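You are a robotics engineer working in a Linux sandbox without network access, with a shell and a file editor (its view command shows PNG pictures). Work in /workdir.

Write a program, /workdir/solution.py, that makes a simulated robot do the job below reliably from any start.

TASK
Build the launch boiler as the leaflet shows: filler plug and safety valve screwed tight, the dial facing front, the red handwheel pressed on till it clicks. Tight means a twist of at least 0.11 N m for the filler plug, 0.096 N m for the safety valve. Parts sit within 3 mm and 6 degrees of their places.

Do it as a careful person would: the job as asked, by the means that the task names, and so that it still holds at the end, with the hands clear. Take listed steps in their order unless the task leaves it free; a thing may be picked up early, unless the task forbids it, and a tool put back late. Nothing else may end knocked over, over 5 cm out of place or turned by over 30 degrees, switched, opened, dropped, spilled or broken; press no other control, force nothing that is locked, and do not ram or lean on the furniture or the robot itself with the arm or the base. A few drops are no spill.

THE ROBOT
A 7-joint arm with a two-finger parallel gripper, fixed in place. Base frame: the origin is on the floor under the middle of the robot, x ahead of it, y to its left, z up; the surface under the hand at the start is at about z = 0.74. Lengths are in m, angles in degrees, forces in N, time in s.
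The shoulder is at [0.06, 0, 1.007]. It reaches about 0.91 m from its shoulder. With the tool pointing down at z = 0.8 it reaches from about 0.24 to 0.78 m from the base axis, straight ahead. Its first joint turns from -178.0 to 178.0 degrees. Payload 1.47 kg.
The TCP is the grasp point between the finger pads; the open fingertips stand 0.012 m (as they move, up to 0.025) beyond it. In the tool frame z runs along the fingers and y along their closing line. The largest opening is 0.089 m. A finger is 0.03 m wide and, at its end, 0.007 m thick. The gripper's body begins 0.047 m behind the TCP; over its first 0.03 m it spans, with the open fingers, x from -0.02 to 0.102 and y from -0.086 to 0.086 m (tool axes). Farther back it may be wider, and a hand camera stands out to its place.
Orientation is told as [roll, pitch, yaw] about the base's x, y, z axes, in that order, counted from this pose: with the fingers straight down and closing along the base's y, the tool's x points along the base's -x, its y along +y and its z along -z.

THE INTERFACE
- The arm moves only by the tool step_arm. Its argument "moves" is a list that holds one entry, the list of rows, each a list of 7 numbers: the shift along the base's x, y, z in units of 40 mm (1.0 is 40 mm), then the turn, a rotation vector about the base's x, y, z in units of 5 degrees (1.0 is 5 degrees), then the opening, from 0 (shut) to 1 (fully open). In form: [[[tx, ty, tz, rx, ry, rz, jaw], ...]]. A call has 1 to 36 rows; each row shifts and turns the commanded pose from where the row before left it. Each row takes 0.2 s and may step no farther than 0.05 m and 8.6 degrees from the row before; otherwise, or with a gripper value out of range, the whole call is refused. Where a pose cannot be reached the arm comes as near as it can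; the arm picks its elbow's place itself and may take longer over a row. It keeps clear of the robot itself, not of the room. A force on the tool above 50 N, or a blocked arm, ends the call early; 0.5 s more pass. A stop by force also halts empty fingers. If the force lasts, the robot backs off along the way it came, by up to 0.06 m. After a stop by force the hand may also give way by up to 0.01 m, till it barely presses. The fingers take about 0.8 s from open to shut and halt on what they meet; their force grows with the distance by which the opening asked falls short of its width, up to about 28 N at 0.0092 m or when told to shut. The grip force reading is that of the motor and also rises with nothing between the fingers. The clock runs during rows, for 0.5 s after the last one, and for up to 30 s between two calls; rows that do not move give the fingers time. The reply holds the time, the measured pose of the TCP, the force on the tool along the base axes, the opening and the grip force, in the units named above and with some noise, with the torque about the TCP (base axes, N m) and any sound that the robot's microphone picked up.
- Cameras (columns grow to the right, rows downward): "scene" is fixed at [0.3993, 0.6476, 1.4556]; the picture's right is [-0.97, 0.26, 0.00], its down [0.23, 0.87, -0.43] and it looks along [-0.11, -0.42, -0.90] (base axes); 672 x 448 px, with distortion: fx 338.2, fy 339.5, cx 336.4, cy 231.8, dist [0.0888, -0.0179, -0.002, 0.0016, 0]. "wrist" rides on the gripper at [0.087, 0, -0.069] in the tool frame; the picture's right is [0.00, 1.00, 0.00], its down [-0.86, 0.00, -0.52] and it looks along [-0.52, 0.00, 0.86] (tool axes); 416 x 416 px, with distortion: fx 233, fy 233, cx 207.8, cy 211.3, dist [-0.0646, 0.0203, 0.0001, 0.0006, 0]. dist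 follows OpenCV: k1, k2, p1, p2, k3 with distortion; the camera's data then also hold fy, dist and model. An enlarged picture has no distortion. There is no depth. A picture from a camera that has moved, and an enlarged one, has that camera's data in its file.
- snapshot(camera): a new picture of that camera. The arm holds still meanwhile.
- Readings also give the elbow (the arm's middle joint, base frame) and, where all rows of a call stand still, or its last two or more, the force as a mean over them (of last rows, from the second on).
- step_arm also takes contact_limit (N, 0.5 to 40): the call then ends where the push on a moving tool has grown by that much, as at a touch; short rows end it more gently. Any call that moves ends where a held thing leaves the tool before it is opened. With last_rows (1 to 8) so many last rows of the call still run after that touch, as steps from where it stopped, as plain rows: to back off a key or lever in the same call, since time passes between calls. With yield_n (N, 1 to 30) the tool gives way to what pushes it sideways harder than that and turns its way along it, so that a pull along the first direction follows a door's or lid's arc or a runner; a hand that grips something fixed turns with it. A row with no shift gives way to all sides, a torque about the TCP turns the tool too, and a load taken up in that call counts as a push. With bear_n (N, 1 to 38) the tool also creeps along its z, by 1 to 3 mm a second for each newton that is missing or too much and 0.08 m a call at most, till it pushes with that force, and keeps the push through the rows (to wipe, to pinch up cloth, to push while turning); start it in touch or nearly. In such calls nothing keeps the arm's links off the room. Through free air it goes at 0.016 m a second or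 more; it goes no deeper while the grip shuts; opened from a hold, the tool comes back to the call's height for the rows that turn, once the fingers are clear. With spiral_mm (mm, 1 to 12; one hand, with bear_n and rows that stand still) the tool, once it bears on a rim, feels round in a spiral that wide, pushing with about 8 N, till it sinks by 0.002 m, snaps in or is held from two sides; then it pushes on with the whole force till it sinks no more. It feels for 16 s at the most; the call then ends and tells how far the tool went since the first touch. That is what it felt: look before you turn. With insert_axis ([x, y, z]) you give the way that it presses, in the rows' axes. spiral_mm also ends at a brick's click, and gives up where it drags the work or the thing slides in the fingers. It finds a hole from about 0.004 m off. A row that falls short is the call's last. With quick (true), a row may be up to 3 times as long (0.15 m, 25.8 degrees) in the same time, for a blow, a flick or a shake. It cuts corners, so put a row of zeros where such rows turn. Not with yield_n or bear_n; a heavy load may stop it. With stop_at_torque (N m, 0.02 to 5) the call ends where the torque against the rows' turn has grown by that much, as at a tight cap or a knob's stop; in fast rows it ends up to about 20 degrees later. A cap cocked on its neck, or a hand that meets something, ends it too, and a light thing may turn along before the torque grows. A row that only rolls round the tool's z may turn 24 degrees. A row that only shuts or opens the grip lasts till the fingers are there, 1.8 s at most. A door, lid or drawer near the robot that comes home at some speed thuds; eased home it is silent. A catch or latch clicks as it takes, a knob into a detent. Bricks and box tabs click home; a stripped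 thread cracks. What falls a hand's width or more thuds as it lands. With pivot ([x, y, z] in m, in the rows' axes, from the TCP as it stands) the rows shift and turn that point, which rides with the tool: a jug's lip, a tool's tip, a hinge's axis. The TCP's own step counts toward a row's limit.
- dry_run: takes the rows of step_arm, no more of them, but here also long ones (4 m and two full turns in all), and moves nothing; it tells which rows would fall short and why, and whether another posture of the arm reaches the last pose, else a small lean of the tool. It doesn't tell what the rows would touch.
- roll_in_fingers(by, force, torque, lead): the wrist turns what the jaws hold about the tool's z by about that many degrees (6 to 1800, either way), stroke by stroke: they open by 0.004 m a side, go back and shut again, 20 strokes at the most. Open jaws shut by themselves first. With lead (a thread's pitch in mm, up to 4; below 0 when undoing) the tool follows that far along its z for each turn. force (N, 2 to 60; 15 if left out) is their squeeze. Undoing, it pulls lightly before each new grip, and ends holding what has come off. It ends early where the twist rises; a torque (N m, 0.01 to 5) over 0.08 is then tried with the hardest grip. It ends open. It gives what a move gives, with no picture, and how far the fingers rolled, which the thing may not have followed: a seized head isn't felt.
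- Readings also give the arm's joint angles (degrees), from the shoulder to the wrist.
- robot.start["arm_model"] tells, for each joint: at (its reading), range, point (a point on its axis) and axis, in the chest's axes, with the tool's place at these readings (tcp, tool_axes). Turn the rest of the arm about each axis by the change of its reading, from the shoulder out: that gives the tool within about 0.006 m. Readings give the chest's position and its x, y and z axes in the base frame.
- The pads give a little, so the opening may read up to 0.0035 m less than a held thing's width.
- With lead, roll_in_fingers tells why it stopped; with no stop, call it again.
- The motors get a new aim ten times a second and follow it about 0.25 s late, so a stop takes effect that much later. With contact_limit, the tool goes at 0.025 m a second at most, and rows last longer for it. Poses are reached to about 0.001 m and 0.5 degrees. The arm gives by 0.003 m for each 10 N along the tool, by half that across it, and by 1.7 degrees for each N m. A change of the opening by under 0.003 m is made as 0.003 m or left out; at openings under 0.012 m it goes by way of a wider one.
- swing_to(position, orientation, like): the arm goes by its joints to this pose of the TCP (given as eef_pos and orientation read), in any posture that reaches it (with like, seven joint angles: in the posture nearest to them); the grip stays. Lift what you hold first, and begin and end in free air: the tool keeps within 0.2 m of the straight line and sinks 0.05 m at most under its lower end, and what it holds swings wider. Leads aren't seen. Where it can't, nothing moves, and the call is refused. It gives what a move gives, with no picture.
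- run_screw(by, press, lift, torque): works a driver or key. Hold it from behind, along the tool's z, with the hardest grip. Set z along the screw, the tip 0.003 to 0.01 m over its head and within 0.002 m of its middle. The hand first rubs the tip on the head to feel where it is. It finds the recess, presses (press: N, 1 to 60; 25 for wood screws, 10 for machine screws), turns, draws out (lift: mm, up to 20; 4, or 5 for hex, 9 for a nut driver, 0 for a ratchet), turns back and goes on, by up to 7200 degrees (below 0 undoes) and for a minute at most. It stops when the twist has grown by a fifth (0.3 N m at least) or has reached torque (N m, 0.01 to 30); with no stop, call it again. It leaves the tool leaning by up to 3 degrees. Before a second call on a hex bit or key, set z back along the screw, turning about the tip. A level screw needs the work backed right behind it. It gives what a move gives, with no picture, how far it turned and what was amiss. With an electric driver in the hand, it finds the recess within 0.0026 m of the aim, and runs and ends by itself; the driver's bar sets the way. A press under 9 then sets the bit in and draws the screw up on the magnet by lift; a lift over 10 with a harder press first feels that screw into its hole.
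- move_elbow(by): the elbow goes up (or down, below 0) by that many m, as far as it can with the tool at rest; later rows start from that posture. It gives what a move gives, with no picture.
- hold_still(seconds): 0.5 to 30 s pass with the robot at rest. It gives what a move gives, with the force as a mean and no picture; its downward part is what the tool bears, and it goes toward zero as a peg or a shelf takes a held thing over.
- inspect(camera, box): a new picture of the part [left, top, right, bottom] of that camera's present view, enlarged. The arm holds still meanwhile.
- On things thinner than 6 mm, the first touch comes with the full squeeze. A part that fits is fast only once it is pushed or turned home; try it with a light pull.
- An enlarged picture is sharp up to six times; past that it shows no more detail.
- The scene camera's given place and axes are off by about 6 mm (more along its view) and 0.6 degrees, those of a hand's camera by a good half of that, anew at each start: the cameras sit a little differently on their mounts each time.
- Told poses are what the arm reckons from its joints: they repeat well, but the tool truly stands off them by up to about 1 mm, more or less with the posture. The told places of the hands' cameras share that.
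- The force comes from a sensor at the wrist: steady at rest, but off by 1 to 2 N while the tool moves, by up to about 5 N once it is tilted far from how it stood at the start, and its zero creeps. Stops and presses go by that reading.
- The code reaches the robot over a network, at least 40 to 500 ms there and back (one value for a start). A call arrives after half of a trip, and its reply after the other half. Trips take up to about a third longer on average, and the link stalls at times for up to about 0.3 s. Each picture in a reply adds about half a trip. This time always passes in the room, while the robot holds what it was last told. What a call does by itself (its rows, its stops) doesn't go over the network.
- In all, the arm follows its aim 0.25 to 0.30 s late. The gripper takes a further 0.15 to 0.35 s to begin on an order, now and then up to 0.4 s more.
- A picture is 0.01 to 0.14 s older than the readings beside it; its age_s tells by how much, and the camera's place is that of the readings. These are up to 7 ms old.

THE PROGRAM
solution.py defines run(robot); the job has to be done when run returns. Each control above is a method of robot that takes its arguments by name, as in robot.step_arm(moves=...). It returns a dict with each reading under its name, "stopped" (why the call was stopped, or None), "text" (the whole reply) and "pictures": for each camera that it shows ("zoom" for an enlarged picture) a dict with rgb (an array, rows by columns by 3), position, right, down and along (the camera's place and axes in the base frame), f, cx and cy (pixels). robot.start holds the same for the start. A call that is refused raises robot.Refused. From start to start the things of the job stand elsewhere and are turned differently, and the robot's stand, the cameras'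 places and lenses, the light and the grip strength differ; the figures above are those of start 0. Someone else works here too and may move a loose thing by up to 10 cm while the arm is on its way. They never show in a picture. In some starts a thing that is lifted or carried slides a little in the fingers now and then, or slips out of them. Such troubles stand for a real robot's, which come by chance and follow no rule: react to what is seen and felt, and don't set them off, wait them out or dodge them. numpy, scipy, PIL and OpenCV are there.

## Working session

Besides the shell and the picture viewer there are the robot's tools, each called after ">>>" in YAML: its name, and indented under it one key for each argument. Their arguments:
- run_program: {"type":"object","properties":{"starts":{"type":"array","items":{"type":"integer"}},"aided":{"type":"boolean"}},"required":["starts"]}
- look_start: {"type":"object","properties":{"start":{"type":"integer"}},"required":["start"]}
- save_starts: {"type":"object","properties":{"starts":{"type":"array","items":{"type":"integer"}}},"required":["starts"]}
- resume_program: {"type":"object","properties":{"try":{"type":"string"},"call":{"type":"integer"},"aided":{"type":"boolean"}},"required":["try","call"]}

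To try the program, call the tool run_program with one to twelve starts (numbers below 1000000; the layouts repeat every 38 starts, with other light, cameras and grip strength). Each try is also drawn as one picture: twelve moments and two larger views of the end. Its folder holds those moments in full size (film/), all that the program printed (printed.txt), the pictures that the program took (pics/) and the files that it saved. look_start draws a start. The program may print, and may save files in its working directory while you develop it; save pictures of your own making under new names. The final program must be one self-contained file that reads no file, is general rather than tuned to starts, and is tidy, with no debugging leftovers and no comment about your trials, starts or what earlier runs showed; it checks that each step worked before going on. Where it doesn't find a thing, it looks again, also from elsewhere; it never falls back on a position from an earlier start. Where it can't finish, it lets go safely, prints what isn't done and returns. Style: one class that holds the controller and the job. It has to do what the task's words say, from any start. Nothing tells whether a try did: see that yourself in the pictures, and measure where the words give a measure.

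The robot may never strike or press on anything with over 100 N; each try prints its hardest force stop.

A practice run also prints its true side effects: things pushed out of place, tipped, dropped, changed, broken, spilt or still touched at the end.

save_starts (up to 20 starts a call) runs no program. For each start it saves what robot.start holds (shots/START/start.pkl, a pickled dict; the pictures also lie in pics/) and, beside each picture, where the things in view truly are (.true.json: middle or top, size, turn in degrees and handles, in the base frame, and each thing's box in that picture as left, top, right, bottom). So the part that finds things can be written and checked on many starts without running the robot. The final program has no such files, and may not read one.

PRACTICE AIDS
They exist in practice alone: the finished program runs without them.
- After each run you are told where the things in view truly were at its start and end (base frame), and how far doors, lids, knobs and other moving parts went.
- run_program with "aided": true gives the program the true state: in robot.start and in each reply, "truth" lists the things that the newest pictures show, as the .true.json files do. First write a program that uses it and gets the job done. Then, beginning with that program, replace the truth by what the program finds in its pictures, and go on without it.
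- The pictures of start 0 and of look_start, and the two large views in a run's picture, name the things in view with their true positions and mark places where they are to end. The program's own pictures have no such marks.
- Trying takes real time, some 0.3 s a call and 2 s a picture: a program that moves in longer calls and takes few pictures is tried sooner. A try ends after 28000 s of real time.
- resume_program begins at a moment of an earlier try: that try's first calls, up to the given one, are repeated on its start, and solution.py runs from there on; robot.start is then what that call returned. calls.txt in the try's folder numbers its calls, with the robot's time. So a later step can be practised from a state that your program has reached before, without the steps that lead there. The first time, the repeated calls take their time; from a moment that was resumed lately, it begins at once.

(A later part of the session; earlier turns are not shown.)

```bash
cd /workdir && cat src/25_robot.py; diff src_027/20_kit.py src/20_kit.py; cat t27.py
```

```text
# ------------------------------------------------------------------ hand and arm

OPEN = 88.9
TOOL_DOWN = pose(rotation=np.diag([-1.0, 1.0, -1.0]))


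def tip_reach(width):
    """How far the fingertips stand beyond the TCP; they swing on links."""
    return np.sqrt(55 ** 2 - (width / 2 - 9) ** 2) - 29.8


def finger_boxes(width):
    """One finger's pad, plate and rib, as (x, y, z) ranges in the tool's frame."""
    y, z = width / 2, tip_reach(width)
    return [((-14.5, 14.5), (y, y + 2), (z - 39.2, z - 2.1)), ((-15.7, 15.7), (y + 2, y + 6.9), (z - 41, z)),
            ((-7.7, 7.7), (y + 6.9, y + 13.8), (z - 38, z - 11))]


def hand_boxes(width):
    """The half of the hand that lies at positive y, from the finger to the wrist."""
    y, z = width / 2, tip_reach(width)
    return np.array(finger_boxes(width) + [
        ((-16, 16), (y + 1, y + 19), (z - 56, z - 36)), ((-16, 16), (min(y, 12), y + 19), (-60, z - 50)),
        ((-16, 16), (0, y + 42), (-100, z - 54)), ((-24, 24), (0, 55), (-77, -47)), ((-39, 39), (0, 60), (-150, -77)),
        ((-52, 52), (0, 66), (-290, -150)), ((66, 118), (0, 19), (-112, -57)), ((30, 80), (0, 9), (-135, -75)),
        ((-58, -30), (0, 28), (-118, -76))])


@lru_cache(64)
def hand_model(width, boxes=8):
    return model(*[block(x, np.multiply(y, s), z, 'black', spacing=1.8 if boxes <= 3 else 30)
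                   for x, y, z in hand_boxes(width)[:boxes] for s in (1, -1)], grain=1000)


def hand_gaps(tool, width, cloud, offsets=np.zeros((1, 3)), boxes=slice(None), most=15.0):
    """The least distance between the points and the hand, for each offset along its x and z; below zero if inside it."""
    p = np.float32(tool[:3, :3].T @ cloud.T - (tool[:3, 3] @ tool[:3, :3])[:, None])
    p[1] = abs(p[1])
    ranges, offsets = np.float32(hand_boxes(width)[boxes]), np.float32(offsets)
    wide = ranges + np.c_[offsets.min(0) - most, offsets.max(0) + most]
    p = p[:, ((p > wide[..., :1].min(0)) & (p < wide[..., 1:].max(0))).all(0)]
    gaps = np.full(len(offsets), most)
    for box, bounds in zip(ranges, wide):
        near = p[:, ((p > bounds[:, :1]) & (p < bounds[:, 1:])).all(0)] - box.mean(1, keepdims=True)
        if near.size:
            half = (box[:, 1] - box[:, 0]) / 2
            x, z = (abs(near[k] - offsets[:, k, None]) - half[k] for k in (0, 2))
            gaps = np.minimum(gaps, np.maximum(np.maximum(x, z, out=x), abs(near[1]) - half[1], out=x).min(1))
    return gaps


@lru_cache(64)
def hand_corners(width):
    corners = np.array([np.meshgrid(*box) for box in hand_boxes(width)]).reshape(-1, 3, 8).transpose(0, 2, 1).reshape(-1, 3)
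    return np.vstack([corners, corners * (1, -1, 1)])


def arm_model(start):
    told = start['arm_model']
    chest = pose(np.array(start['chest position']) * 1000, np.array(start['chest axes']).T)
    limits = np.array(told['range'], float) + (4, -4)
    limits[3] = 26, 166
    tool = pose(np.array(told['tcp']) * 1000, Rotation.from_matrix(np.array(told['tool_axes']).T).as_matrix())
    return SimpleNamespace(at=np.array(told['at']), limits=limits, points=moved(chest, np.array(told['point']) * 1000),
                           axes=unit(np.array(told['axis']) @ chest[:3, :3].T), tool=chest @ tool)


def forward(arm, joints):
    """The tool's pose, and a point and the axis of each joint."""
    R, t = np.eye(3), np.zeros(3)
    points, axes = np.empty((7, 3)), np.empty((7, 3))
    for k, vector in enumerate(arm.axes * np.radians(joints - arm.at)[:, None]):
        points[k], axes[k] = R @ arm.points[k] + t, R @ arm.axes[k]
        R = R @ cv2.Rodrigues(vector)[0]
        t = points[k] - R @ arm.points[k]
    return pose(t, R) @ arm.tool, points, axes


def joints_for(arm, tool, seed=None):
    """Joint angles that reach the pose with the elbow up, or None."""
    if seed is None:
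        wrist = tool[:3, 3] - 250 * tool[:3, 2] - arm.points[0]
        joints = np.array([heading(wrist), 10, 0, 110, 0, 60, 0.0])
        rest = forward(arm, joints)[0][:3, :3].T @ tool[:3, :3]
        joints[6] = heading((rest[0, 0] + rest[1, 1], rest[1, 0] - rest[0, 1]))
    else:
        joints = np.array(seed, float)
    ease = np.array([1, 1, 0.4, 1, 1, 1, 1])
    for _ in range(30):
        now, points, axes = forward(arm, joints)
        error = np.r_[tool[:3, 3] - now[:3, 3], 300 * cv2.Rodrigues(tool[:3, :3] @ now[:3, :3].T)[0].ravel()]
        if np.linalg.norm(error) < 0.3:
            if seed is None:
                joints[6] = (joints[6] + 180) % 360 - 180
            return joints if arm.limits[6, 0] < joints[6] < arm.limits[6, 1] else None
        J = np.vstack([np.cross(axes, now[:3, 3] - points).T, 300 * axes.T]) * ease
        step = ease * (J.T @ np.linalg.solve(J @ J.T + 30 * np.eye(6), error))
        joints += np.degrees(step) * min(1, 0.5 / abs(step).max())
        joints[:6] = np.clip(joints[:6], *arm.limits[:6].T)
    return None


def awkwardness(joints):
    """How near a posture comes to the limits of the wrist and elbow, and to the wrist's dead point."""
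    if joints is None:
        return np.inf
    return (max(0, abs(joints[6]) - 130) / 20 + max(0, 45 - joints[3]) / 20 + max(0, joints[3] - 152) / 10
            + max(0, 25 - joints[5]) / 12 + max(0, abs(joints[4]) - 60) / 30)


def lean_cost(tool):
    """What it costs to lean the tool from straight down."""
    lean = np.degrees(np.arccos(np.clip(-tool[2, 2], -1, 1)))
    return (lean / 45) ** 2 if lean < 85 else np.inf


def between(a, b, step=12.0, step_degrees=4.0):
    """Poses on the straight way from a to b, with b but without a."""
    way, vector = b[:3, 3] - a[:3, 3], cv2.Rodrigues(b[:3, :3] @ a[:3, :3].T)[0].ravel()
    count = max(1, int(np.ceil(max(np.linalg.norm(way) / step, np.degrees(np.linalg.norm(vector)) / step_degrees))))
    return [pose(a[:3, 3] + way * s, cv2.Rodrigues(vector * s)[0] @ a[:3, :3]) for s in np.arange(1, count + 1) / count]


def poses_on(way):
    """Poses on a way of straight legs, without its first."""
    return [T for a, b in zip(way, way[1:]) for T in between(a, b)]


def land_points(kind, axis, width, level):
    """Points midway between two pads that close on a part along the axis at the given width, where they touch it."""
    shape = SHAPES[kind]
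    ends = np.stack([shape.faces, np.roll(shape.faces, 1, 1)], 2).reshape(-1, 2, 3)
    points = [np.linspace(a, b, int(2 * np.linalg.norm(b - a)) + 1) for a, b in ends[(abs(ends @ axis - level) < 0.03).all(1)]]
    points.append(shape.skin[(abs(shape.skin @ axis - level) < 0.03) & (shape.skin_normals @ axis > 0.999)])
    points = (np.vstack(points) - axis * width / 2) * (Z if KINDS[kind].round and axis is not Z else 1)
    return np.unique(np.round(2 * points) / 2, axis=0)


@lru_cache(None)
def holds(kind):
    """The ways to hold a part. Each is an attitude of the tool in the part's frame, with the offsets that suit it."""
    shape, found = SHAPES[kind], []
    heft = 1.0 if kind == 'barrel' else 0.25
    for place in KINDS[kind].lands:
        axis, width = place.axis, place.width
        land, tip = land_points(kind, axis, width, place.level), tip_reach(width)
        middle = shape.middle + axis * ((land[0] - shape.middle) @ axis)
        pitches = np.arange(-172.5, 181, 7.5)
        if KINDS[kind].round:
            pitches = [90] if axis is Z else pitches[pitches >= 0]
        for pitch in pitches:
            frame = pose(middle) @ turn(axis, pitch) @ swing(Y, axis) @ TOOL_DOWN
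            p, own = moved(inverse(frame), land), moved(inverse(frame), shape.cloud)
            xs = np.arange(-30, 31, 3.0) if shape.reach > 25 else np.arange(-20, 21, 2.0)
            offsets = np.array([(x, 0, z - tip) for x in xs for z in p[:, 2].min() + np.r_[4:16:1.0, 16:38:3.0]])
            across, behind = abs(p[:, 0] - offsets[:, :1]), tip + offsets[:, 2:] - p[:, 2]
            touch = np.float32((across < 13.5) & (behind > 3) & (behind < 38))
            count = np.maximum(touch.sum(1, keepdims=True), 1)
            centre = touch @ p / count
            span = np.sqrt(12 * np.maximum(touch @ p ** 2 / count - centre ** 2, 1e-6).sum(1))
            good = (span > 2.4) & (hand_gaps(frame, width, shape.cloud, offsets, slice(3, None), 4.0) > 2.5)
            for point in own[abs(own[:, 1]) > width / 2 + 0.4]:
                good &= (abs(point[0] - offsets[:, 0]) > 16) | (abs(tip + offsets[:, 2] - point[2] - 20.5) > 21)
            depth = np.maximum(tip + offsets[:, 2] - centre[:, 2], 3)
            costs = (3 + heft * np.linalg.norm(centre, axis=1)) / span + abs(centre[:, 0] - offsets[:, 0]) / 60 + 1 / (depth - 2.3)
            if good.any():
                found += [SimpleNamespace(frame=frame @ side, axis=axis, width=width, pitch=pitch, costs=costs[good],
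                                          offsets=moved(side, offsets[good]), centres=moved(side, centre[good]))
                          for side in (turn(Z, 0), turn(Z, 180))]
    return found


def pinches(shape, T):
    """Makeshift holds on a part that lies at T: from above, wherever the pads meet two spots about opposite each other."""
    found = []
    for yaw, pitch in product(range(0, 180, 6), (0, 30, -30)):
        frame = inverse(T) @ pose(moved(T, shape.middle)) @ turn(Z, yaw) @ turn(Y, pitch) @ TOOL_DOWN
        p = moved(inverse(frame), shape.cloud)
        for x, tip in product(np.arange(-32, 33, 4), np.arange(p[:, 2].min() + 4, p[:, 2].max() + 4, 1.5)[:16]):
            gripped = p[(abs(p[:, 0] - x) < 16) & (p[:, 2] < tip)]
            low, high = gripped[:, 1].min(initial=np.inf), gripped[:, 1].max(initial=-np.inf)
            padded = gripped[(abs(gripped[:, 0] - x) < 13) & (gripped[:, 2] < tip - 3)]
            left, right, width = padded[padded[:, 1] < low + 0.3], padded[padded[:, 1] > high - 0.3], round(high - low, 1)
            if len(left) and len(right) and 3 < width < 76:
                skew = np.linalg.norm((left[:, None] - right)[..., ::2], axis=2).min() / width
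                centre = (left.mean(0) + right.mean(0)) / 2 * (1, 0, 1)
                cost = 8 * skew + abs(centre[0]) / 15 + 1 / (tip - centre[2] - 2.3)
                found += [SimpleNamespace(frame=frame @ shift(y=(low + high) / 2) @ side, width=width, pitch=pitch,
                                          costs=np.array([cost]), centres=moved(side, [centre]),
                                          offsets=moved(side, [(x, 0, tip - tip_reach(width))]))
                          for side in (turn(Z, 0), turn(Z, 180)) if skew < 0.25]
    return found


67,70c67,71
<         corner = [(s * (10 + 10 * np.cos(a)), 0, 37 + 10 * np.sin(a)) for a in np.radians([0, 30, 60, 90])]
<         path = [(s * 20, 0, 18), *corner, (0, 0, 47)]
<         solids += [rod(a, b, 3, 'copper') for a, b in zip(path, path[1:])]
<         solids += [hexagon(10, 9, 18, 'brass', shift(s * 20)), lathe([(0, 0), (3, 0), (3, 9)], 'copper', shift(s * 20))]
---
>         corner = [(s * (8.7 + 11 * np.cos(a)), 0, 35.4 + 11 * np.sin(a)) for a in np.radians([0, 22.5, 45, 67.5, 90])]
>         path = [(s * 19.7, 0, 18.6), *corner, (0, 0, 46.4)]
>         solids += [rod(a, b, 2.9, 'copper') for a, b in zip(path, path[1:])]
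>         solids += [hexagon(10.4, 9.4, 18.6, 'brass', shift(s * 19.7)),
>                    lathe([(0, 0), (2.1, 0), (2.9, 0.8), (2.9, 9.4)], 'copper', shift(s * 19.7), smooth=(2, 3))]
76,78c77,79
<     solids = [lathe([(outer, 0), (outer, 9), (inner, 9), (inner, 2), (0, 2)], 'brown', shift(x, y))
<               for x, y, outer, inner in ((236.9, -23.2, 12, 6), (236.9, -91.3, 11, 4.5),
<                                          (277.3, -167, 10, 3.5), (317.3, -167, 10, 3.5))]
---
>     solids = [lathe([(outer, 0), (outer, 9), (inner, 9), (inner, floor), (0, floor)], 'brown', shift(x, y))
>               for x, y, outer, inner, floor in ((236.9, -23.2, 12, 6, 2), (236.9, -91.3, 11, 4.5, 2),
>                                                 (277.2, -166.5, 10, 3.5, 0), (316.8, -166.5, 10, 3.5, 0))]
151c152
<     'wick': traits('white', 8, [across(Y, 12), endwise(16)], 6, ends=2),
---
>     'wick': traits('white', 14, [across(Y, 12), endwise(16)], 6, ends=2),
160c161
<     'wheel': traits('red', 2, [across(Y, 32), endwise(8.8)], 5.5, ends=2),
---
>     'wheel': traits('red', 2, [across(Y, 32), endwise(8.8)], 5.5),
163c164
<     'bend': traits('copper', 6, [across(Y, 6), across(X, 46), across(X, 51.55)], 9, turns=2),
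---
>     'bend': traits('copper', 6, [across(Y, 5.8), across(X, 45.2), across(X, 51.4)], 9, turns=2),
198c199
<           'shield 2': shift(-243.2, -103), 'barrel': shift(31, -146, 33.2), 'bend': shift(297.3, -167, 2)}
---
>           'shield 2': shift(-243.2, -103), 'barrel': shift(31, -146, 33.2), 'bend': shift(297, -166.5, 2.5)}
from off import *
from scipy.spatial import ConvexHull
def rest_down(kind,rng):
    sh=SHAPES[kind]; P=sh.cloud[ConvexHull(sh.cloud).vertices]; c=sh.skin.mean(0)
    if kind=='valve': c=np.array([0,0,17.])
    d=unit(rng.normal(size=3)); h=lambda d: ((P-c)@d.T).max(0)
    for s in [0.12]*40+[0.04]*40+[0.01]*40+[0.003]*30:
        e=unit(d+s*rng.normal(size=(24,3))); k=h(e).argmin()
        if h(e)[k]<h(d): d=e[k]
    return d
def scatter(b,p,rng,d=None):
    B=b.things['board'].T; a=p.T[:3,3]; g=b.seat(p)[:3,3]; cloud=b.obstacles(p); tree=cKDTree(cloud)
    d=rest_down(p.kind,rng) if d is None else d
    for _ in range(20000):
        spot=a+(g-a)*rng.uniform(0,1)**1.5+rng.normal(size=3)*(45+_/50)
        R=turn(Z,rng.uniform(0,360))@swing(d,-Z); spot[2]=B[2,3]
        T=b.resting(p,spot,R); q=moved(inverse(B),moved(T,p.shape.cloud))
        inside=lambda sh:((q[:,:2]>sh.low[:2])&(q[:,:2]<sh.high[:2])).all(1)
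        on=inside(SHAPES['board']).mean(); bed=inside(SHAPES['bedplate']).mean()
        if q[:,1].min()<-240 or q[:,1].max()>190: continue
        if on==0: T=shift(z=-12)@T
        elif on<0.8: continue
        if bed>0.8: T=shift(z=12)@T
        elif bed>0: continue
        q=moved(T,p.shape.cloud); q=q[q[:,2]>q[:,2].min()+2]
        if (np.linalg.norm(cloud[cloud[:,2]>q[:,2].max(),:2]-q.mean(0)[:2],axis=1)<4).any(): continue
        if tree.query(q)[0].min()>1.8 : return T,d
def run_plans(b,p):
    o=''
    try:
        for _ in range(6):
            plan=b.plan(p)
            if plan is None:
                a,e=b.plan_push(p); d=(e-a)[:3,3]; o+=' PUSH%.0f/lean%.0f'%(np.linalg.norm(d),angle_between(a[:3,2],-Z)); b.pushes=getattr(b,'pushes',[])+[(a,e)]
                p.T=pose(d-2.5*unit(d))@p.T; q=moved(inverse(b.things['board'].T),moved(p.T,p.shape.cloud))
                if (abs(q[:,1]).mean()>56 or q[:,0].mean()>187) and q[:,2].min()>10: p.T=shift(z=-12)@p.T
                continue
            o+=' %s%.1f/%.0f/w%.0f'%('' if plan.spin is not None else 'via ',plan.cost,plan.pitch,plan.width)
            p.T=plan.goal
            if plan.spin is not None and b.is_placed(p): return o
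            if plan.spin is not None: continue
            R=pose(rotation=p.T[:3,:3])
            if p.kind in LOOSE or p.kind=='saddle': p.T=b.resting(p,moved(p.T,p.shape.middle)*(1,1,0)+Z*(b.table+12),swing(R[:3,2],Z)@R if R[2,2]>.9 else R)
        return o+' LOOP FAIL'
    except Setback as e: return o+' FAIL'
if __name__=='__main__':
  s=int(sys.argv[1]); N=int(sys.argv[2]); only=sys.argv[3:]
  b=builder(s); rng=np.random.default_rng(s)
  for name,host,seat in STEPS:
    p=b.things[name]; T0=p.T; out=[]
    if (not only or p.kind in only) and name[-1]!='2':
      for i in range(N):
        p.T=T0; p.T,d=scatter(b,p,rng); t=time.time(); w=moved(inverse(b.things['board'].T),moved(p.T,p.shape.middle)); Tk=p.T
        o=run_plans(b,p)
        if 'FAIL' in o: pickle.dump((s,name,Tk),open('fails.pkl','ab'))
        out.append('d%s'%str(d.round(1)).replace(' ','').replace('0.','.')+('@%.0f,%.0f,%.0f'%tuple(w) if 'FAIL' in o else '')+o+(' (%.0fs)'%(time.time()-t) if time.time()-t>15 else ''))
      print(s,name,':',' | '.join(out),flush=True)
    p.T=b.things[host].T@seat; p.host=host
```

```bash
cd /workdir && sed -n 560,860p src/50_control.py
```

```text
        return plan

    def crowding(self, part, spots):
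        """How ill each of the spots suits a part: for the things round it, the edges of board and table, and the reach."""
        board, cloud = self.things['board'], self.obstacles(part)
        room = cKDTree(cloud[:, :2]).query(spots[:, :2])[0]
        tall = cKDTree(cloud[cloud[:, 2] > board.T[2, 3] + 25, :2]).query(spots[:, :2])[0]
        flat = moved(inverse(board.T), spots)[:, :2]
        edges = beyond(board.shape, flat).clip(0) / 15 + (-140 - flat[:, 1]).clip(0) / 40
        return (40 / np.maximum(room - 0.7 * min(part.shape.reach, 50), 3) + 80 / np.maximum(tall, 8) + edges
                + abs(np.linalg.norm(spots[:, :2], axis=1) - 500) / 150)

    def free_spots(self, part, count):
        """Places on the board with room to put a part down, best first."""
        spots = moved(self.things['board'].T, [(x, y, 0) for x in range(-300, 400, 10) for y in range(-180, 90, 10)])
        costs, chosen = self.crowding(part, spots), []
        for _ in range(count):
            chosen.append(spots[costs.argmin()])
            costs[np.linalg.norm(spots - chosen[-1], axis=1) < 90] = np.inf
        return chosen

    def resting(self, part, spot, attitude):
        """The pose of a part that is turned so and touches the ground at the spot."""
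        T = attitude @ pose(-part.shape.middle)
        return pose(spot - Z * moved(T, part.shape.cloud)[:, 2].min()) @ T

    def has_room(self, part, T, *but):
        """Whether nothing is in the way of a part at the pose but the given things and the board."""
        others = self.obstacles(part, self.things['board'], *but)
        return cKDTree(moved(T, part.shape.cloud)).query(others, distance_upper_bound=5)[0].min() > 2

    def plan_onward(self, part, T, bound):
        """An easy move into the part's seat if there is one; else one that stands it up; else a harder one into its seat."""
        return self.plan_final(part, T, 7) or self.plan_standing(part, T) or self.plan_final(part, T, bound)

    def plan_final(self, part, T, bound, spins=None):
        seat = self.seat(part)
        goals = [(0, seat @ spin) for spin in spins or KINDS[part.kind].turns]
        plan = self.plan_move(part, T, lambda hold: goals, bound)
        if plan is not None:
            plan.spin = inverse(seat) @ plan.goal
        return plan

    def plan_standing(self, part, T):
        """A move that stands the part up, to be gripped anew.

        It goes on the board or in its holder; a shield on end against a saddle, the dial into its socket facing another way."""
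        shape, board = part.shape, self.things['board'].T
        if part.kind == 'dial':
            return self.plan_final(part, T, 14, [turn(Z, angle) for angle in (90, 180, 270)])
        if part.kind in ('barrel', 'bend', 'shield'):
            places = [board @ RACKED[part.name] @ spin for spin in KINDS[part.kind].turns]
            if part.kind == 'shield':
                places = [self.things['bedplate'].T @ turn(Z, side) @ shift(83, horn, 0.4) @ turn(Y, -11) @ turn(Z, face)
                          @ shift(25, 0, 50) @ turn(Y, -90) @ about(shape.middle, turn(Y, end))
                          for side in (0, 180) for horn in (28, -28) for face in (90, -90) for end in (0, 180)]
            if any(apart(place, T) < 15 for place in places):
                return None
            holders = [self.things[name] for name in ('racks', 'bedplate', 'saddle 1', 'saddle 2')]
            sequels = [(self.plan_final(part, place, 14), place) for place in places if self.has_room(part, place, *holders)]
            places = [(sequel.cost / 2, place) for sequel, place in sequels if sequel]
            return self.plan_move(part, T, lambda hold: places, 16)
        base = shape.cloud[shape.cloud[:, 2] < shape.low[2] + 0.1, :2].max(0).min()
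        lean = 0.45 * heading((shape.middle[2] - shape.low[2], base))
        if lean < 7 and part.kind != 'saddle':
            return None
        spots = self.free_spots(part, 2)

        @lru_cache(None)
        def goals(axis, sign):
            return [(rank / 3 + share ** 3 / 2, self.resting(part, spot, turn(Z, yaw) @ turn(axis, -sign * lean * share)))
                    for rank, spot in enumerate(spots) for share in (0, 1, 1.7)[:1 + 2 * abs(sign)] for yaw in range(0, 360, 30)]
        return self.plan_move(part, T, lambda hold: goals(tuple(hold.axis), int(np.sign(hold.pitch))), 12, 5.0)

    def plan(self, part):
        """The next move for a part; if going on from where it lies is hard, one that lays it down handier."""
        plan = self.plan_onward(part, part.T, 14)
        if plan is None or plan.cost > 10.5:
            return self.plan_lying(part, plan.cost + 2 if plan else 30) or plan or self.plan_rescue(part)
        return plan

    def plan_lying(self, part, bound):
        """A move that lays the part down in the open, and costs less than the bound together with the move after it."""
        flat = X if KINDS[part.kind].round and part.kind != 'valve' else KINDS[part.kind].lands[0].axis
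        attitudes, spots = [swing(flat, Z), swing(-flat, Z)], self.free_spots(part, 4)
        if part.kind == 'bend':
            attitudes = [turn(X, 95.5), turn(X, -95.5)]
        if part.kind == 'barrel':
            attitudes = [turn(Z, heading(part.T[:3, 0])) @ turn(X, 70 * np.sign(part.T[2, 1]))]
            spots.append(np.r_[moved(part.T, part.shape.middle)[:2], self.table + BOARD_THICKNESS])
        groups = [[self.resting(part, spot, turn(Z, yaw) @ attitude) for spot in spots]
                  for attitude in attitudes for yaw in range(0, 360, 45)]
        groups = [[T for T in group if self.has_room(part, T)] for group in groups]
        best = None
        while any(groups) and (best is None or bound - best.cost > 6):
            plan = self.plan_move(part, part.T, lambda hold: [(0, T) for group in groups for T in group], min(16, bound - 3), 3.0)
            if plan is None:
                break
            sequel = self.plan_onward(part, plan.goal, 10)
            if sequel and plan.cost + sequel.cost < bound:
                best, bound = plan, plan.cost + sequel.cost
            groups = [group for group in groups if all(apart(T, plan.goal) > 5 for T in group)]
        return best

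    def plan_rescue(self, part):
        """A move that lifts a part of an odd shape out of a tight spot by any grip, and puts it down in the open as it lay."""
        spots = self.free_spots(part, 2)
        here, there = self.crowding(part, np.array([moved(part.T, part.shape.middle), spots[1]]))
        if KINDS[part.kind].round or here < there + 0.5:
            return None
        places = [self.resting(part, spot, turn(Z, yaw) @ pose(rotation=part.T[:3, :3])) for spot in spots for yaw in range(0, 360, 60)]
        goals = [(0, T) for T in places if self.has_room(part, T)]
        return self.plan_move(part, part.T, lambda hold: goals, 14, 6.0, makeshift=True)

    def push_ways(self, part):
        """The (cost, direction, length) of straight pushes that take a part to more open ground, best first."""
        cloud, own = self.obstacles(part), moved(part.T, part.shape.cloud)
        middle, heights = moved(part.T, part.shape.middle), cloud[:, 2] - own[:, 2].min()
        walls = cKDTree(cloud[(heights > 2.5) & (heights < max(14, np.ptp(own[:, 2]))), :2])
        core = (middle + 0.6 * (own[::7] - middle))[:, :2]
        least = min(0.7 * walls.query(core)[0].min(), 0.35 * part.shape.reach)
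        ways = [(way, length) for way in (turn(Z, yaw)[:3, 0] for yaw in range(0, 360, 15)) for length in (20, 40, 60)
                if walls.query(core + np.arange(0, length + 1, 2)[:, None, None] * way[:2])[0].min() > least]
        costs = self.crowding(part, np.array([middle] + [middle + way * length for way, length in ways]))
        return sorted(((cost + length / 50, way, length) for cost, (way, length) in zip(costs[1:], ways) if cost < costs[0] + 1),
                      key=lambda one: one[0])

    def plan_push(self, part):
        """Tool poses from and to which the shut fingers push a part that cannot be gripped where it lies."""
        cloud, own = self.obstacles(part), moved(part.T, part.shape.cloud)
        middle, floor, height = moved(part.T, part.shape.middle), own[:, 2].min(), np.ptp(own[:, 2])
        near = cloud[np.linalg.norm(cloud - middle, axis=1) < 380]
        leans = [turn(Y, pitch) for pitch in (0, 25, -25, 50, -50, 68, -68)] + [turn(X, roll) for roll in (20, -20, 40, -40)]
        choices = [(cost + lean_cost(lean @ TOOL_DOWN) + abs(side) / 12 + 2 * share + spin % 90 / 60, way, length, spin, lean, side, share)
                   for cost, way, length in self.push_ways(part) for spin in range(0, 360, 45) for lean in leans
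                   for side in (0, 8, -8) for share in (0.15, 0.6)]
        for _, way, length, spin, lean, side, share in sorted(choices, key=lambda choice: choice[0]):
            R = turn(Z, heading(way) + spin) @ lean @ TOOL_DOWN
            tips = moved(R, hand_corners(0))
            tips = tips[tips[:, 2] < tips[:, 2].min() + max(2, min(height, 20) * (1 - share))]
            aside = np.cross(Z, way)
            start = pose(way * ((own @ way).min() - (tips @ way).max() - 2.5) + aside * (middle @ aside + side - (tips @ aside).mean())
                         + Z * (floor + max(1.8, share * min(height, 20)) - tips[:, 2].min())) @ R
            path = [pose(way * s) @ start for s in np.arange(0, length + 4, 4)]
            lifted = [T @ shift(z=-z) for T in (start, path[-1]) for z in (15, 30, 45)]
            if hand_gaps(start, 0, own)[0] > 1 and min(hand_gaps(T, 0, own)[0] for T in path[1:5]) < -1.5 \
                    and all(self.room_at(T, 0, near) > 1.2 for T in path + lifted) \
                    and self.posture_cost(start, cloud) + self.posture_cost(path[-1], cloud) < 4:
                return start, path[-1]
        raise Setback(f'there is no grip for the {part.name}')

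    # -------------------------------------------------------------- handling

    def reach_for(self, part, plan, views):
        """Looks at a part once more from just over it, and puts the open fingers round it."""
        tool = plan.start @ inverse(plan.grip)
        own = moved(inverse(tool), moved(plan.start, part.shape.cloud))
        back = shift(z=np.clip(own[:, 2].min() - tip_reach(plan.opening) - 10, -70, -25))
        while joints_for(self.arm, tool @ back) is None and back[2, 3] < -20:
            back = back @ shift(z=5)
        self.set_opening(plan.opening)
        self.travel(tool @ back)
        last = self.prepare([self.look_at(part, part.T)], part)
        one = fitted(part.kind, part.T, last + views, (2, 1.2, 0.7, 0.5), (2, 2, 2, 3, 3, 3))
        support, count = edge_support(part.shape, one.T, last)
        self.say('hover', self.where(one.T), 's%.2f last %.2f' % (one.support, support))  # DEV
        if support < 0.35 and count > 15:
            part.T, part.last_seen, self.destination = None, tool[:3, 3], None
            raise Setback(f'the {part.name} is no longer there')
        tool, part.T = one.T @ inverse(part.T) @ tool, one.T @ inverse(part.T) @ plan.start
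        self.follow([tool @ back], step=10, rest=3)
        self.unloaded = self.force
        if not (self.feel_to(tool @ shift(z=-8), 4) and self.feel_to(tool, 1.5)) and apart(tool, self.tool) > 2.5:
            self.follow([self.tool @ back], step=10)
            raise Setback(f'the fingers met something on the way to the {part.name}')
        self.settle_at(tool, 0.5)

    def pick(self, part, plan, views):
        """Takes a part as planned and lifts it clear."""
        self.reach_for(part, plan, views)
        if np.ptp(moved(part.T, part.shape.cloud)[:, 2]) < 7.5 or self.ground_gap(moved(self.tool, [plan.contact])) < 6:
            self.set_opening(min(plan.opening, plan.width + 6))
            self.bear_down(2, 4)
            self.say('touch down', self.where(inverse(plan.start @ inverse(plan.grip)) @ self.tool, 1), self.force)  # DEV
        x, _, z = moved(inverse(self.tool) @ part.T @ inverse(plan.grip), plan.contact) - plan.contact
        self.set_opening(plan.width - 12)
        self.say('grip', 'w%.1f of %.1f' % (self.width, plan.width), self.reply['grasp_force'], self.force, np.round((x, z), 1))  # DEV
        if abs(self.width - plan.width) > 3:
            part.tried_holds[plan.width, plan.pitch] += 1.5
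            self.let_go(plan.opening)
            raise Setback(f'the fingers missed the {part.name}')
        part.grip, part.contact, part.room, self.held = shift(x, 0, z) @ plan.grip, plan.contact, plan.opening, part
        out = part.T[:3, 2] if part.T[2, 2] > 0.99 else Z
        if self.follow([pose(out * 14) @ self.aim], step=3, rest=0, contact_limit=18):
            self.let_go(plan.opening)
            raise Setback(f'the {part.name} did not come free')
        above = self.raised(self.aim, self.aim[2, 3] + 25, self.joints)
        if above is not None:
            self.follow([above[0]], step=10, rest=0)
        self.mishap(part, plan)  # DEV

    def push(self, part):
        """Pushes a part into the open with the shut fingers."""
        start, end = self.plan_push(part)
        self.say('push', self.where(start), self.where(end))  # DEV
        self.set_opening(0)
        self.travel(start @ shift(z=-45))
        self.dead_ends.append(start)
        if self.feel_to(start, 3):
            self.follow([end], step=3, contact_limit=8)
        part.T, part.last_seen = None, moved(part.T, part.shape.middle) + (self.tool - start)[:3, 3]
        self.follow([pose(2 * unit((start - end)[:3, 3])) @ self.tool @ shift(z=-z) for z in (0, 45)], step=8)

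    def let_go(self, opening):
        """Opens the fingers and draws them away."""
        if self.held is not None:
            T = self.tool @ self.held.grip
            self.held.T, self.held.up, self.held = T, T[:3, 2], None
        self.set_opening(opening)
        self.follow([self.aim @ shift(z=-12)], step=4, rest=0)
        self.follow([self.aim @ shift(z=-28)], step=12)

    def check_grip(self, part):
        """Sees how the held part sits between the fingers, where it may have slid down or tipped; gives the view."""
        view = self.look_at(part, self.tool @ part.grip, 12)
        T, own = self.tool @ part.grip, self.prepare([view], part)
        pads = self.tool @ pose(part.contact) @ turn(Y, heading(-self.tool[2, [2, 0]]))

        def best(slides, reaches, give, edges=1):
            fits = [fitted(part.kind, pads @ slide @ inverse(pads) @ T, own, reaches, give, pads) for slide in slides]
            for one in fits:
                one.support *= min(1, one.count / max(edges, 1)) ** 0.5
            return max(fits, key=lambda one: one.support - 0.008 * apart(pads, one.T @ inverse(T) @ pads))

        one = best([shift(0, y, z) for y in (0, -0.8, 0.8) for z in (0, 3, 6, 9)], (1.5, 1, 0.7, 0.5), (0.5, 0.7, 1, 0.7, 0.3, 0.7))
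        if one.support < 0.9:
            pitches = (-5, 5, -12, 12, -22, 22) + (-35, 35, -50, 50, -70, 70) * bool(one.support < 0.5)
            tipped = best([shift(z=z) @ turn(Y, pitch) for z in (0, 6) for pitch in pitches],
                          (4, 2.5, 1.5, 1, 0.7, 0.5), (1, 0.7, 4, 1, 10, 1), min(one.count, 90))
            self.say('pitch? s%.2f vs %.2f' % (tipped.support, one.support), self.where(inverse(pads) @ tipped.T @ inverse(T) @ pads, 1)) if tipped.support > one.support + 0.04 else 0  # DEV
            one = tipped if tipped.support > one.support + 0.1 else one
        self.say('in hand s%.2f' % one.support, self.where(inverse(pads) @ one.T @ inverse(T) @ pads, 1))  # DEV
        if one.support < 0.35:
            raise Setback(f'the {part.name} has turned in the fingers')
        part.grip = inverse(self.tool) @ one.T
        return view

    def height_over(self, goal):
        return (self.tool @ self.held.grip - goal)[2, 3]

    def lower(self, goal, entry, push=5.0):
        """Lowers the held part toward its goal, giving way to what it touches, until it bears; it is rocked where it sticks."""
        rocking = [turn(axis, angle) for axis in (Z, X, Y) for angle in (0.8, -1.6, 0.8)]
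        stalls, last = 0, np.inf
        for _ in range(40):
            force, away = self.force - self.unloaded, (self.tool @ self.held.grip - goal)[:3, 3]
            bearing = force[2] > 0.55 * push
            stalls, last = (stalls + 1) * (bearing and away[2] > last - 0.25), away[2]
            self.trail.append('%.1f,%.1f,%.1f:%.1f,%.1f,%.1f' % (*away, *force))  # DEV
            if away[2] < -4 or bearing and away[2] < min(2.2, entry / 2.5) or stalls > 1 and not rocking:
                break
            free = np.linalg.norm(force) < 1 and away[2] > entry - 1
            aside = -away[:2].clip(-1.5, 1.5) if free else (force[:2] / 4).clip(-0.6, 0.6)
            down = np.clip((push - force[2]) / 2.2, -1, 2) + free * (away[2] > entry + 4)
            rock = goal @ rocking.pop(0) @ inverse(goal) if stalls > 1 else np.eye(4)
            self.follow([shift(*aside, -down) @ rock @ self.aim], step=1.6, rest=2)
        self.say('lower', *self.trail); self.trail.clear()  # DEV

    def weigh(self):
        """Notes the force on the tool at rest and out of touch."""
        self.follow([self.aim], rest=2)
        self.unloaded = self.force

    def bear_down(self, force, rows=8, **options):
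        reading = float(np.clip(force + self.unloaded[2], 1, 38))
        self.step(self.rows_to([self.aim] * rows, self.aim), bear_n=reading, insert_axis=[0, 0, -1], **options)

    def ease(self):
        """Takes the load off the tool."""
        force = self.force - self.unloaded
        if np.linalg.norm(force) > 1.5:
            self.follow([pose((force - Z * min(1.0, force[2])) / (6, 6, 3)) @ self.aim], step=1.6, rest=2)

    def set_down(self, goal, opening):
        """Puts the held part down at a pose other than its seat."""
        part = self.held
        self.travel(shift(z=25 + KINDS[part.kind].entry) @ goal @ inverse(part.grip), 25)
        try:
            self.check_grip(part)
        except Setback as setback:
            print(setback)
        self.follow([shift(z=18) @ goal @ inverse(part.grip)], step=4, contact_limit=4)
        self.weigh()
        self.lower(goal, 9, 3.0)
        self.ease()
        self.let_go(opening)
        if part.kind in LOOSE and part.T[2, 2] > 0.9:
            middle = moved(part.T, part.shape.middle)
            upright = swing(part.T[:3, 2], Z) @ pose(rotation=part.T[:3, :3])
            part.T = self.resting(part, (*middle[:2], moved(part.T, part.shape.cloud)[:, 2].min()), upright)
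```

```bash
cd /workdir && sed -n 860,1123p src/50_control.py; sed -n 276,333p src/50_control.py
```

```text
    # -------------------------------------------------------------- setting parts in

    def hosts(self, part):
        """What a part sits on."""
        return [self.things[name] for name in (HOSTS[part.name], 'separator top')[:1 + (part.kind == 'bend')]]

    def seat(self, part):
        """The pose in which a part is set in: the bend spans two unions, and screws and wheel stand proud at first."""
        hosts = self.hosts(part)
        T = hosts[0].T @ SEATS[part.name]
        if part.kind == 'bend':
            near, far = moved(T, (-20, 0, 0)), moved(hosts[1].T, (0, 0, 17))
            return pose((*(near + far)[:2] / 2, T[2, 3])) @ turn(Z, heading(far - near))
        return T @ shift(z=PROUD.get(part.kind, 0))

    def carry_along(self, thing, T):
        """Gives a thing a new pose, and takes along what is built on it."""
        change, thing.T = T @ inverse(thing.T), T
        for other in self.things.values():
            if other.host == thing.name:
                self.carry_along(other, change @ other.T)

    def sight_round(self, point, *subjects, views=(), detail=None):
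        """Looks at the assembly round a point, and corrects the poses of what is built to how the arm finds them from here."""
        views = [*views, self.look(point + 130 * sphere(20) * (1, 1, 0.3), detail)]
        bedplate, barrel = self.things['bedplate'], self.things['barrel']
        built = list({thing.name: thing for thing in (bedplate, barrel, *subjects) if thing is bedplate or thing.host}.values())
        things = [[thing.shape, thing.T, self.prepare(views, thing), PLAY.get(thing.kind, SNUG)] for thing in built]
        lens = fit_lens(things, [view for thing in things for view in thing[2]], self.lens, (4, 2.5, 1.5, 1, 0.7, 0.5), (1.0, 0.1))
        supports, counts = np.transpose([edge_support(*thing[:3]) for thing in things])
        change = views[0].told @ self.lens @ inverse(views[0].told @ lens)
        middle = subjects[0].T[:3, 3]
        change = pose(moved(change, middle)) @ turn(Z, rotation_vector(change)[2]) @ pose(-middle)
        self.say('assembly', (moved(change, middle) - middle).round(1), 'yaw %.2f' % rotation_vector(change)[2], *['%s %s s%.2f n%d' % (b.name, (departure(b.T, t[1])[:3]).round(1), s, n) for b, t, s, n in zip(built, things, supports, counts)])  # DEV
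        if counts[supports > 0.35].sum() > 60:
            for thing, (_, T, _, _), support in zip(built, things, supports):
                self.carry_along(thing, change @ T if support > 0.35 else thing.T)
        for thing, support, count in zip(built, supports, counts):
            if thing is not bedplate and thing is subjects[0] and support < 0.3 and count > 150:
                self.shaken = True
                raise Setback(f'the {thing.name} was not made out')

    def hover(self, part, plan):
        """Brings the held part just over its seat and aims by sight; gives the seat."""
        above = shift(z=KINDS[part.kind].entry + 12)
        for attempt in range(3):
            tool = above @ self.seat(part) @ plan.spin @ inverse(part.grip)
            if attempt and apart(tool, self.aim) < 3:
                break
            self.travel(tool, 25)
            view = self.check_grip(part)
            self.sight_round(self.seat(part)[:3, 3], *self.hosts(part), views=[view])
        goal = self.seat(part) @ plan.spin
        if self.room_at(goal @ inverse(part.grip), plan.release, self.obstacles()) < -0.5:
            raise Setback(f'the {part.name} has slid too far in the fingers')
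        self.settle_at(above @ goal @ inverse(part.grip), 0.6)
        return goal

    def set_in(self, part, plan):
        """Takes the held part to its seat, works it in and lets it go."""
        entry = KINDS[part.kind].entry
        self.clicked &= part.kind != 'wheel'
        for attempt in range(4):
            goal = self.hover(part, plan)
            self.weigh()
            self.lower(goal, entry)
            if attempt > 1 and self.height_over(goal) > entry - 2:
                self.bear_down(8, 3, spiral_mm=2.5)
                self.lower(goal, entry)
            away, lowest = (self.tool @ part.grip - goal)[:3, 3], -5 if (self.force - self.unloaded)[2] > 2 else -3
            entered = lowest < away[2] < (max(2, entry - 2.5) if attempt else max(2, entry / 2.5)) and np.linalg.norm(away[:2]) < 3.5
            self.say('seated' if entered else 'STUCK', self.where(inverse(goal) @ self.tool @ part.grip, 1), self.force - self.unloaded)  # DEV
            self.ease()
            if entered:
                self.let_go(plan.release)
                part.T = goal
                return
            self.follow([shift(z=entry + 12 - self.height_over(goal)) @ self.tool], step=3)
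        raise Setback(f'the {part.name} did not go in')

    def sits(self, part, T, view):
        """Whether the view shows a part at the pose, and not plainly raised or cocked; None if too little of it is in sight."""
        own = self.prepare([view], part)
        count = len(edges_in_view(part.shape, T, own[0])[0])
        if count < 0.25 * len(visible_edges(part.shape, moved(inverse(T), view.T[:3, 3]))[0]):
            return None
        give = (1.5 if part.kind == 'barrel' else 0.5, 0.5, 2, 2, 2, 30 if KINDS[part.kind].round else 2)
        guesses = [np.eye(4), shift(z=4)] + [about(part.shape.middle, turn(axis, angle)) @ shift(z=3)
                                             for axis in (X, Y) for angle in (6, -6)]
        fits = [fitted(part.kind, T @ guess, own, (2.5, 1.5, 1, 0.7, 0.5), give) for guess in guesses]
        fits.append(fitted(part.kind, T, own, (1.2, 0.7, 0.5), np.divide(give, 8)))
        there = max((one.support for one in fits if self.misfit(part, T, one.T) < 2.2), default=0)
        one = max(fits, key=lambda one: one.support)  # DEV
        self.say('sits', part.name, 's%.2f n%d' % (there, count), 'best %.2f' % one.support, self.where(inverse(T) @ one.T, 1))  # DEV
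        return there > max(0.45, max(one.support for one in fits) - 0.12)

    def misfit(self, part, place, T):
        """How far a pose is from a place, in mm or in steps of two degrees; a round part may be turned at will."""
        turned = np.linalg.norm(rotation_vector(inverse(place) @ T))
        angle = angle_between(place[:3, 2], T[:3, 2]) if KINDS[part.kind].round else turned
        return max(np.linalg.norm(moved(place, part.shape.middle) - moved(T, part.shape.middle)), angle / 2)

    def nearest_place(self, part):
        """The pose in its seat that comes nearest to the part's own."""
        traits, seat = KINDS[part.kind], self.seat(part)
        return min((about_middle(part.kind, seat @ spin, flip) for spin in traits.turns for flip in traits.flips),
                   key=lambda place: apart(place, part.T))

    def is_placed(self, part):
        return self.misfit(part, self.nearest_place(part), part.T) <= 2.2 + PROUD.get(part.kind, 0)

    def check_seat(self, part):
        """Makes sure by sight that a part is in its seat, and counts it as built."""
        host = self.hosts(part)[0]
        for azimuth in (45, -45, 0):
            middle = moved(part.T, part.shape.middle)
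            self.go_to_viewpoint(middle, heading(middle) + azimuth, 50, 170 + part.shape.reach, subject=part)
            self.sight_round(middle, host, detail=0.55)
            place = self.nearest_place(part)
            view = self.look_at(part, place)
            if any(self.sits(part, shift(z=-sunk) @ place, view) for sunk in {0, PROUD.get(part.kind, 0)}):
                part.T, part.host = place, host.name
                return
        raise Setback(f'the {part.name} does not sit in its place')

    def come_down_on(self, part, height, width):
        """Brings the fingertips, opened to the width, straight down to 4 mm over a height on a part that is set in."""
        top = inverse(part.T) @ self.seat(part) @ shift(z=height + tip_reach(width))
        grips = [top @ turn(Z, angle) @ TOOL_DOWN for angle in range(0, 360, 30)]
        postures = [(joints_for(self.arm, part.T @ grip), grip) for grip in grips]
        grip = min(postures, key=lambda one: np.inf if one[0] is None else abs(one[0][6] + 60))[1]
        self.set_opening(width + 10 * (part.kind in TWISTS))
        self.travel(shift(z=40) @ part.T @ grip)
        self.sight_round(part.T[:3, 3], *self.hosts(part))
        if not self.feel_to(shift(z=4) @ part.T @ grip, 4):
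            self.follow([shift(z=30) @ self.tool], step=10)
            raise Setback(f'the fingers met something on the way to the {part.name}')
        return part.T @ grip

    def tighten(self, part):
        """Screws a part that stands in its bush down until it takes well over the twist that is asked for."""
        width, height = {'plug': (22, 11), 'valve': (16, 9)}[part.kind]
        tool = self.come_down_on(part, height, width)
        self.settle_at(tool)
        for _ in range(2):
            try:
                stopped = self.note(self.robot.roll_in_fingers(by=1500, torque=1.45 * TWISTS[part.kind], lead=1.0))['stopped'] or ''
            except self.robot.Refused as refusal:
                stopped = str(refusal)
            if stopped:
                break
        self.say('roll', self.where(inverse(tool) @ self.tool, 1), self.joints[6], stopped, self.reply.get('fingers rolled'), self.reply['text'].partition('heard')[2])  # DEV
        self.let_go(width + 10)
        if 'torque asked' not in stopped:
            raise Setback(f'the {part.name} did not come tight')

    def press_home(self, part):
        """Presses the wheel down with the fingertips, harder each time, until it clicks."""
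        tool = self.come_down_on(part, part.shape.high[2], 8)
        self.settle_at(shift(z=4) @ tool)
        self.weigh()
        self.follow([shift(z=-6) @ tool], step=1, contact_limit=3)
        self.say('touch', (self.tool - tool)[:3, 3].round(1), self.force - self.unloaded)  # DEV
        for force in (14, 21, 28, 36):
            if not self.clicked and (self.tool - tool)[2, 3] > -6:
                self.bear_down(force, 6)
                self.say('press', force, (self.tool - tool)[:3, 3].round(1), self.force - self.unloaded, self.clicked)  # DEV
        self.follow([shift(z=8) @ self.tool], step=2, rest=0)
        self.follow([shift(z=35) @ self.aim], step=12)
        if not self.clicked:
            part.up = -Z
            raise Setback(f'the {part.name} did not click and is taken to be upside down')

    # -------------------------------------------------------------- the job as a whole

    def advance(self, part):
        """Takes a part one move nearer to being built in."""
        self.tag = part.name  # DEV
        views = self.locate(part)
        if not self.is_placed(part):
            plan = self.plan(part)
            if plan is None:
                self.push(part)
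                return
            self.say('plan', part.name, 'via' if plan.spin is None else 'final', 'cost %.1f pitch %.0f w%.0f open %.0f/%.0f' % (plan.cost, plan.pitch, plan.width, plan.opening, plan.release), 'tip', moved(inverse(plan.grip), Z * tip_reach(plan.width)).round(1), 'lean %.0f %.0f' % tuple(angle_between((T @ inverse(plan.grip))[:3, 2], -Z) for T in (plan.start, plan.goal)))  # DEV
            part.tried_holds[plan.width, plan.pitch] += 0.4
            self.pick(part, plan, views)
            if plan.spin is None:
                self.set_down(plan.goal, plan.release)
                return
            self.set_in(part, plan)
            if not self.is_placed(part):
                return
        self.check_seat(part)
        if part.kind in TWISTS:
            self.tighten(part)
        elif part.kind == 'wheel':
            self.press_home(part)
        part.T, part.done, self.dead_ends = shift(z=-PROUD.get(part.kind, 0)) @ part.T, True, []
        self.checkpoint(part.name)  # DEV

    def review(self):
        """Looks the boiler over from several sides, and takes parts that are plainly not in their places as loose again."""
        self.tag = 'review'  # DEV
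        self.shaken, bedplate = False, self.things['bedplate']
        verdicts = {part.name: [] for part in self.things.values() if part.done}
        for azimuth in (45, -45, 0):
            doubtful = [self.things[name] for name, seen in verdicts.items() if not any(seen)]
            if not doubtful:
                break
            middle = moved(bedplate.T, (30, 0, 60))
            self.go_to_viewpoint(middle, heading(middle) + azimuth, 50, 300)
            self.sight_round(middle, bedplate, detail=0.55)
            for part in doubtful:
                verdicts[part.name].append(self.sits(part, part.T, self.look_at(part, part.T)))
        for name, seen in verdicts.items():
            part = self.things[name]
            if not any(seen) and seen.count(False) > 1 and part.doubts < 2:
                print(f'the {name} seems to be out of its place')
                part.done, part.host, part.doubts = False, None, part.doubts + 1

    def unfinished(self):
        return [name for name, _, _ in STEPS if name not in self.things or not self.things[name].done]

    def build(self):
        """Works through the leaflet's steps, trying each again after a setback, and looks the result over."""
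        self.tag = 'cal'  # DEV
        self.find_bedplate()
        self.tag = 'sweep'  # DEV
        self.survey()
        while self.unfinished():
            part = self.things[self.unfinished()[0]]
            part.tries += 1
            if part.tries > 20 or part.searches > 14:
                raise Setback(f'the {part.name} could not be put in its place')
            try:
                if self.held is not None:
                    self.set_down(self.held.T, self.held.room)
                if not self.shaken:
                    part.host = None
                    self.advance(part)
                if self.shaken or not self.unfinished():
                    self.review()
            except Setback as setback:
                print(setback)
                if self.destination is not None:
                    self.dead_ends.append(self.destination)

    def finish(self):
        """Lets go of what is still held, takes the hand clear and tells what is not done."""
        try:
            if self.held is not None:
                self.set_down(self.held.T, self.held.room)
        except Setback as setback:
            print(setback)
        try:
            if self.held is not None:
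                self.follow([shift(z=self.table - self.tool[2, 3]) @ self.tool], step=4, contact_limit=3)
                self.let_go(self.held.room)
            self.rise()
        except Setback as setback:
            print(setback)
        print('not done: ' + ', '.join(self.unfinished()) if self.unfinished() else 'the boiler is built')
            if cost < best[0]:
                joints = joints_for(self.arm, tool)
                if cost + awkwardness(joints) < best[0] and self.is_free([(tool, joints)], cloud, 14):
                    best = (cost + awkwardness(joints), tool)
        if best[1] is None:
            raise Setback('no place to look from')
        self.travel(best[1])

    def add(self, name, kind, T):
        self.things[name] = SimpleNamespace(name=name, kind=kind, shape=SHAPES[kind], T=T, last_seen=None, host=None, up=Z,
                                            done=False, tries=0, searches=0, doubts=0, tried_holds=Counter())
        return self.things[name]

    def board_views(self):
        """Pictures that may show the board: the fixed camera's, then the hand's from one place after another."""
        size = self.robot.start['pictures']['scene']['rgb'].shape[1::-1]
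        yield make_view(self.robot.inspect(camera='scene', box=[0, 0, *size])['pictures']['zoom'], np.eye(4))
        for azimuth in (30, 0, 60, -30):
            tool = self.viewpoint(moved(turn(Z, azimuth), (480, 0, self.table)), azimuth + 90, 70, 520, 5)
            self.reset_posture(tool)
            self.travel(tool)
            yield self.look()

    def find_bedplate(self):
        """Finds the board roughly, then the bedplate on it and how the camera sits on the hand."""
        for view in self.board_views():
            middle = onto_level(view, view.centre, self.table + BOARD_THICKNESS)
            board = board_guess(view, pose(middle), 420, range(0, 360, 3), 6.0)
            self.add('board', 'board', board)
            self.add('bedplate', 'bedplate', board @ shift(z=BOARD_THICKNESS))
            self.clutter = moved(board, UNSEEN)
            try:
                if self.calibrate():
                    return
            except Setback:
                pass
        raise Setback('the bedplate was not found')

    def calibrate(self):
        """Fits the camera's seat to views of the fingers and from all round the bedplate; tells whether they agree."""
        bedplate = self.things['bedplate']
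        T, views, fingers = bedplate.T, [], []
        for azimuth, elevation in ((180, 80), (180, 48), (-90, 86), (0, 48), (0, 88), (-90, 64)):
            self.go_to_viewpoint(moved(T, (30, -5, 0)), heading(T[:3, 0]) + azimuth, elevation, 270 if views else 350)
            views.append(self.look(moved(T, bedplate.shape.cloud * (1.1 if views else 1.4))))
            if len(views) == 1:
                T = board_guess(views[0], T, 50, range(-5, 6), 2.0)
            views.append(self.look(moved(T, [(x, y, 5) for x in (-80, 80) for y in (-45, 45)])))
        for opening in (30, OPEN):
            self.set_opening(opening)
            shape = hand_model(round(self.width, 1), 3)
            view = self.look(moved(self.tool, shape.cloud), 0.25)
            view.blockers = []
            fingers.append([shape, view.tool, [view], (1e-3,) * 6])
        every, tries = views + [finger[2][0] for finger in fingers], []
        for depth in range(-12, 13, 3):
            lens = fit_lens(fingers, every, shift(z=depth), (8, 4, 2.5, 1.5, 1, 0.7))
            tries.append((sum(edge_support(*finger[:3])[0] for finger in fingers), lens))
```

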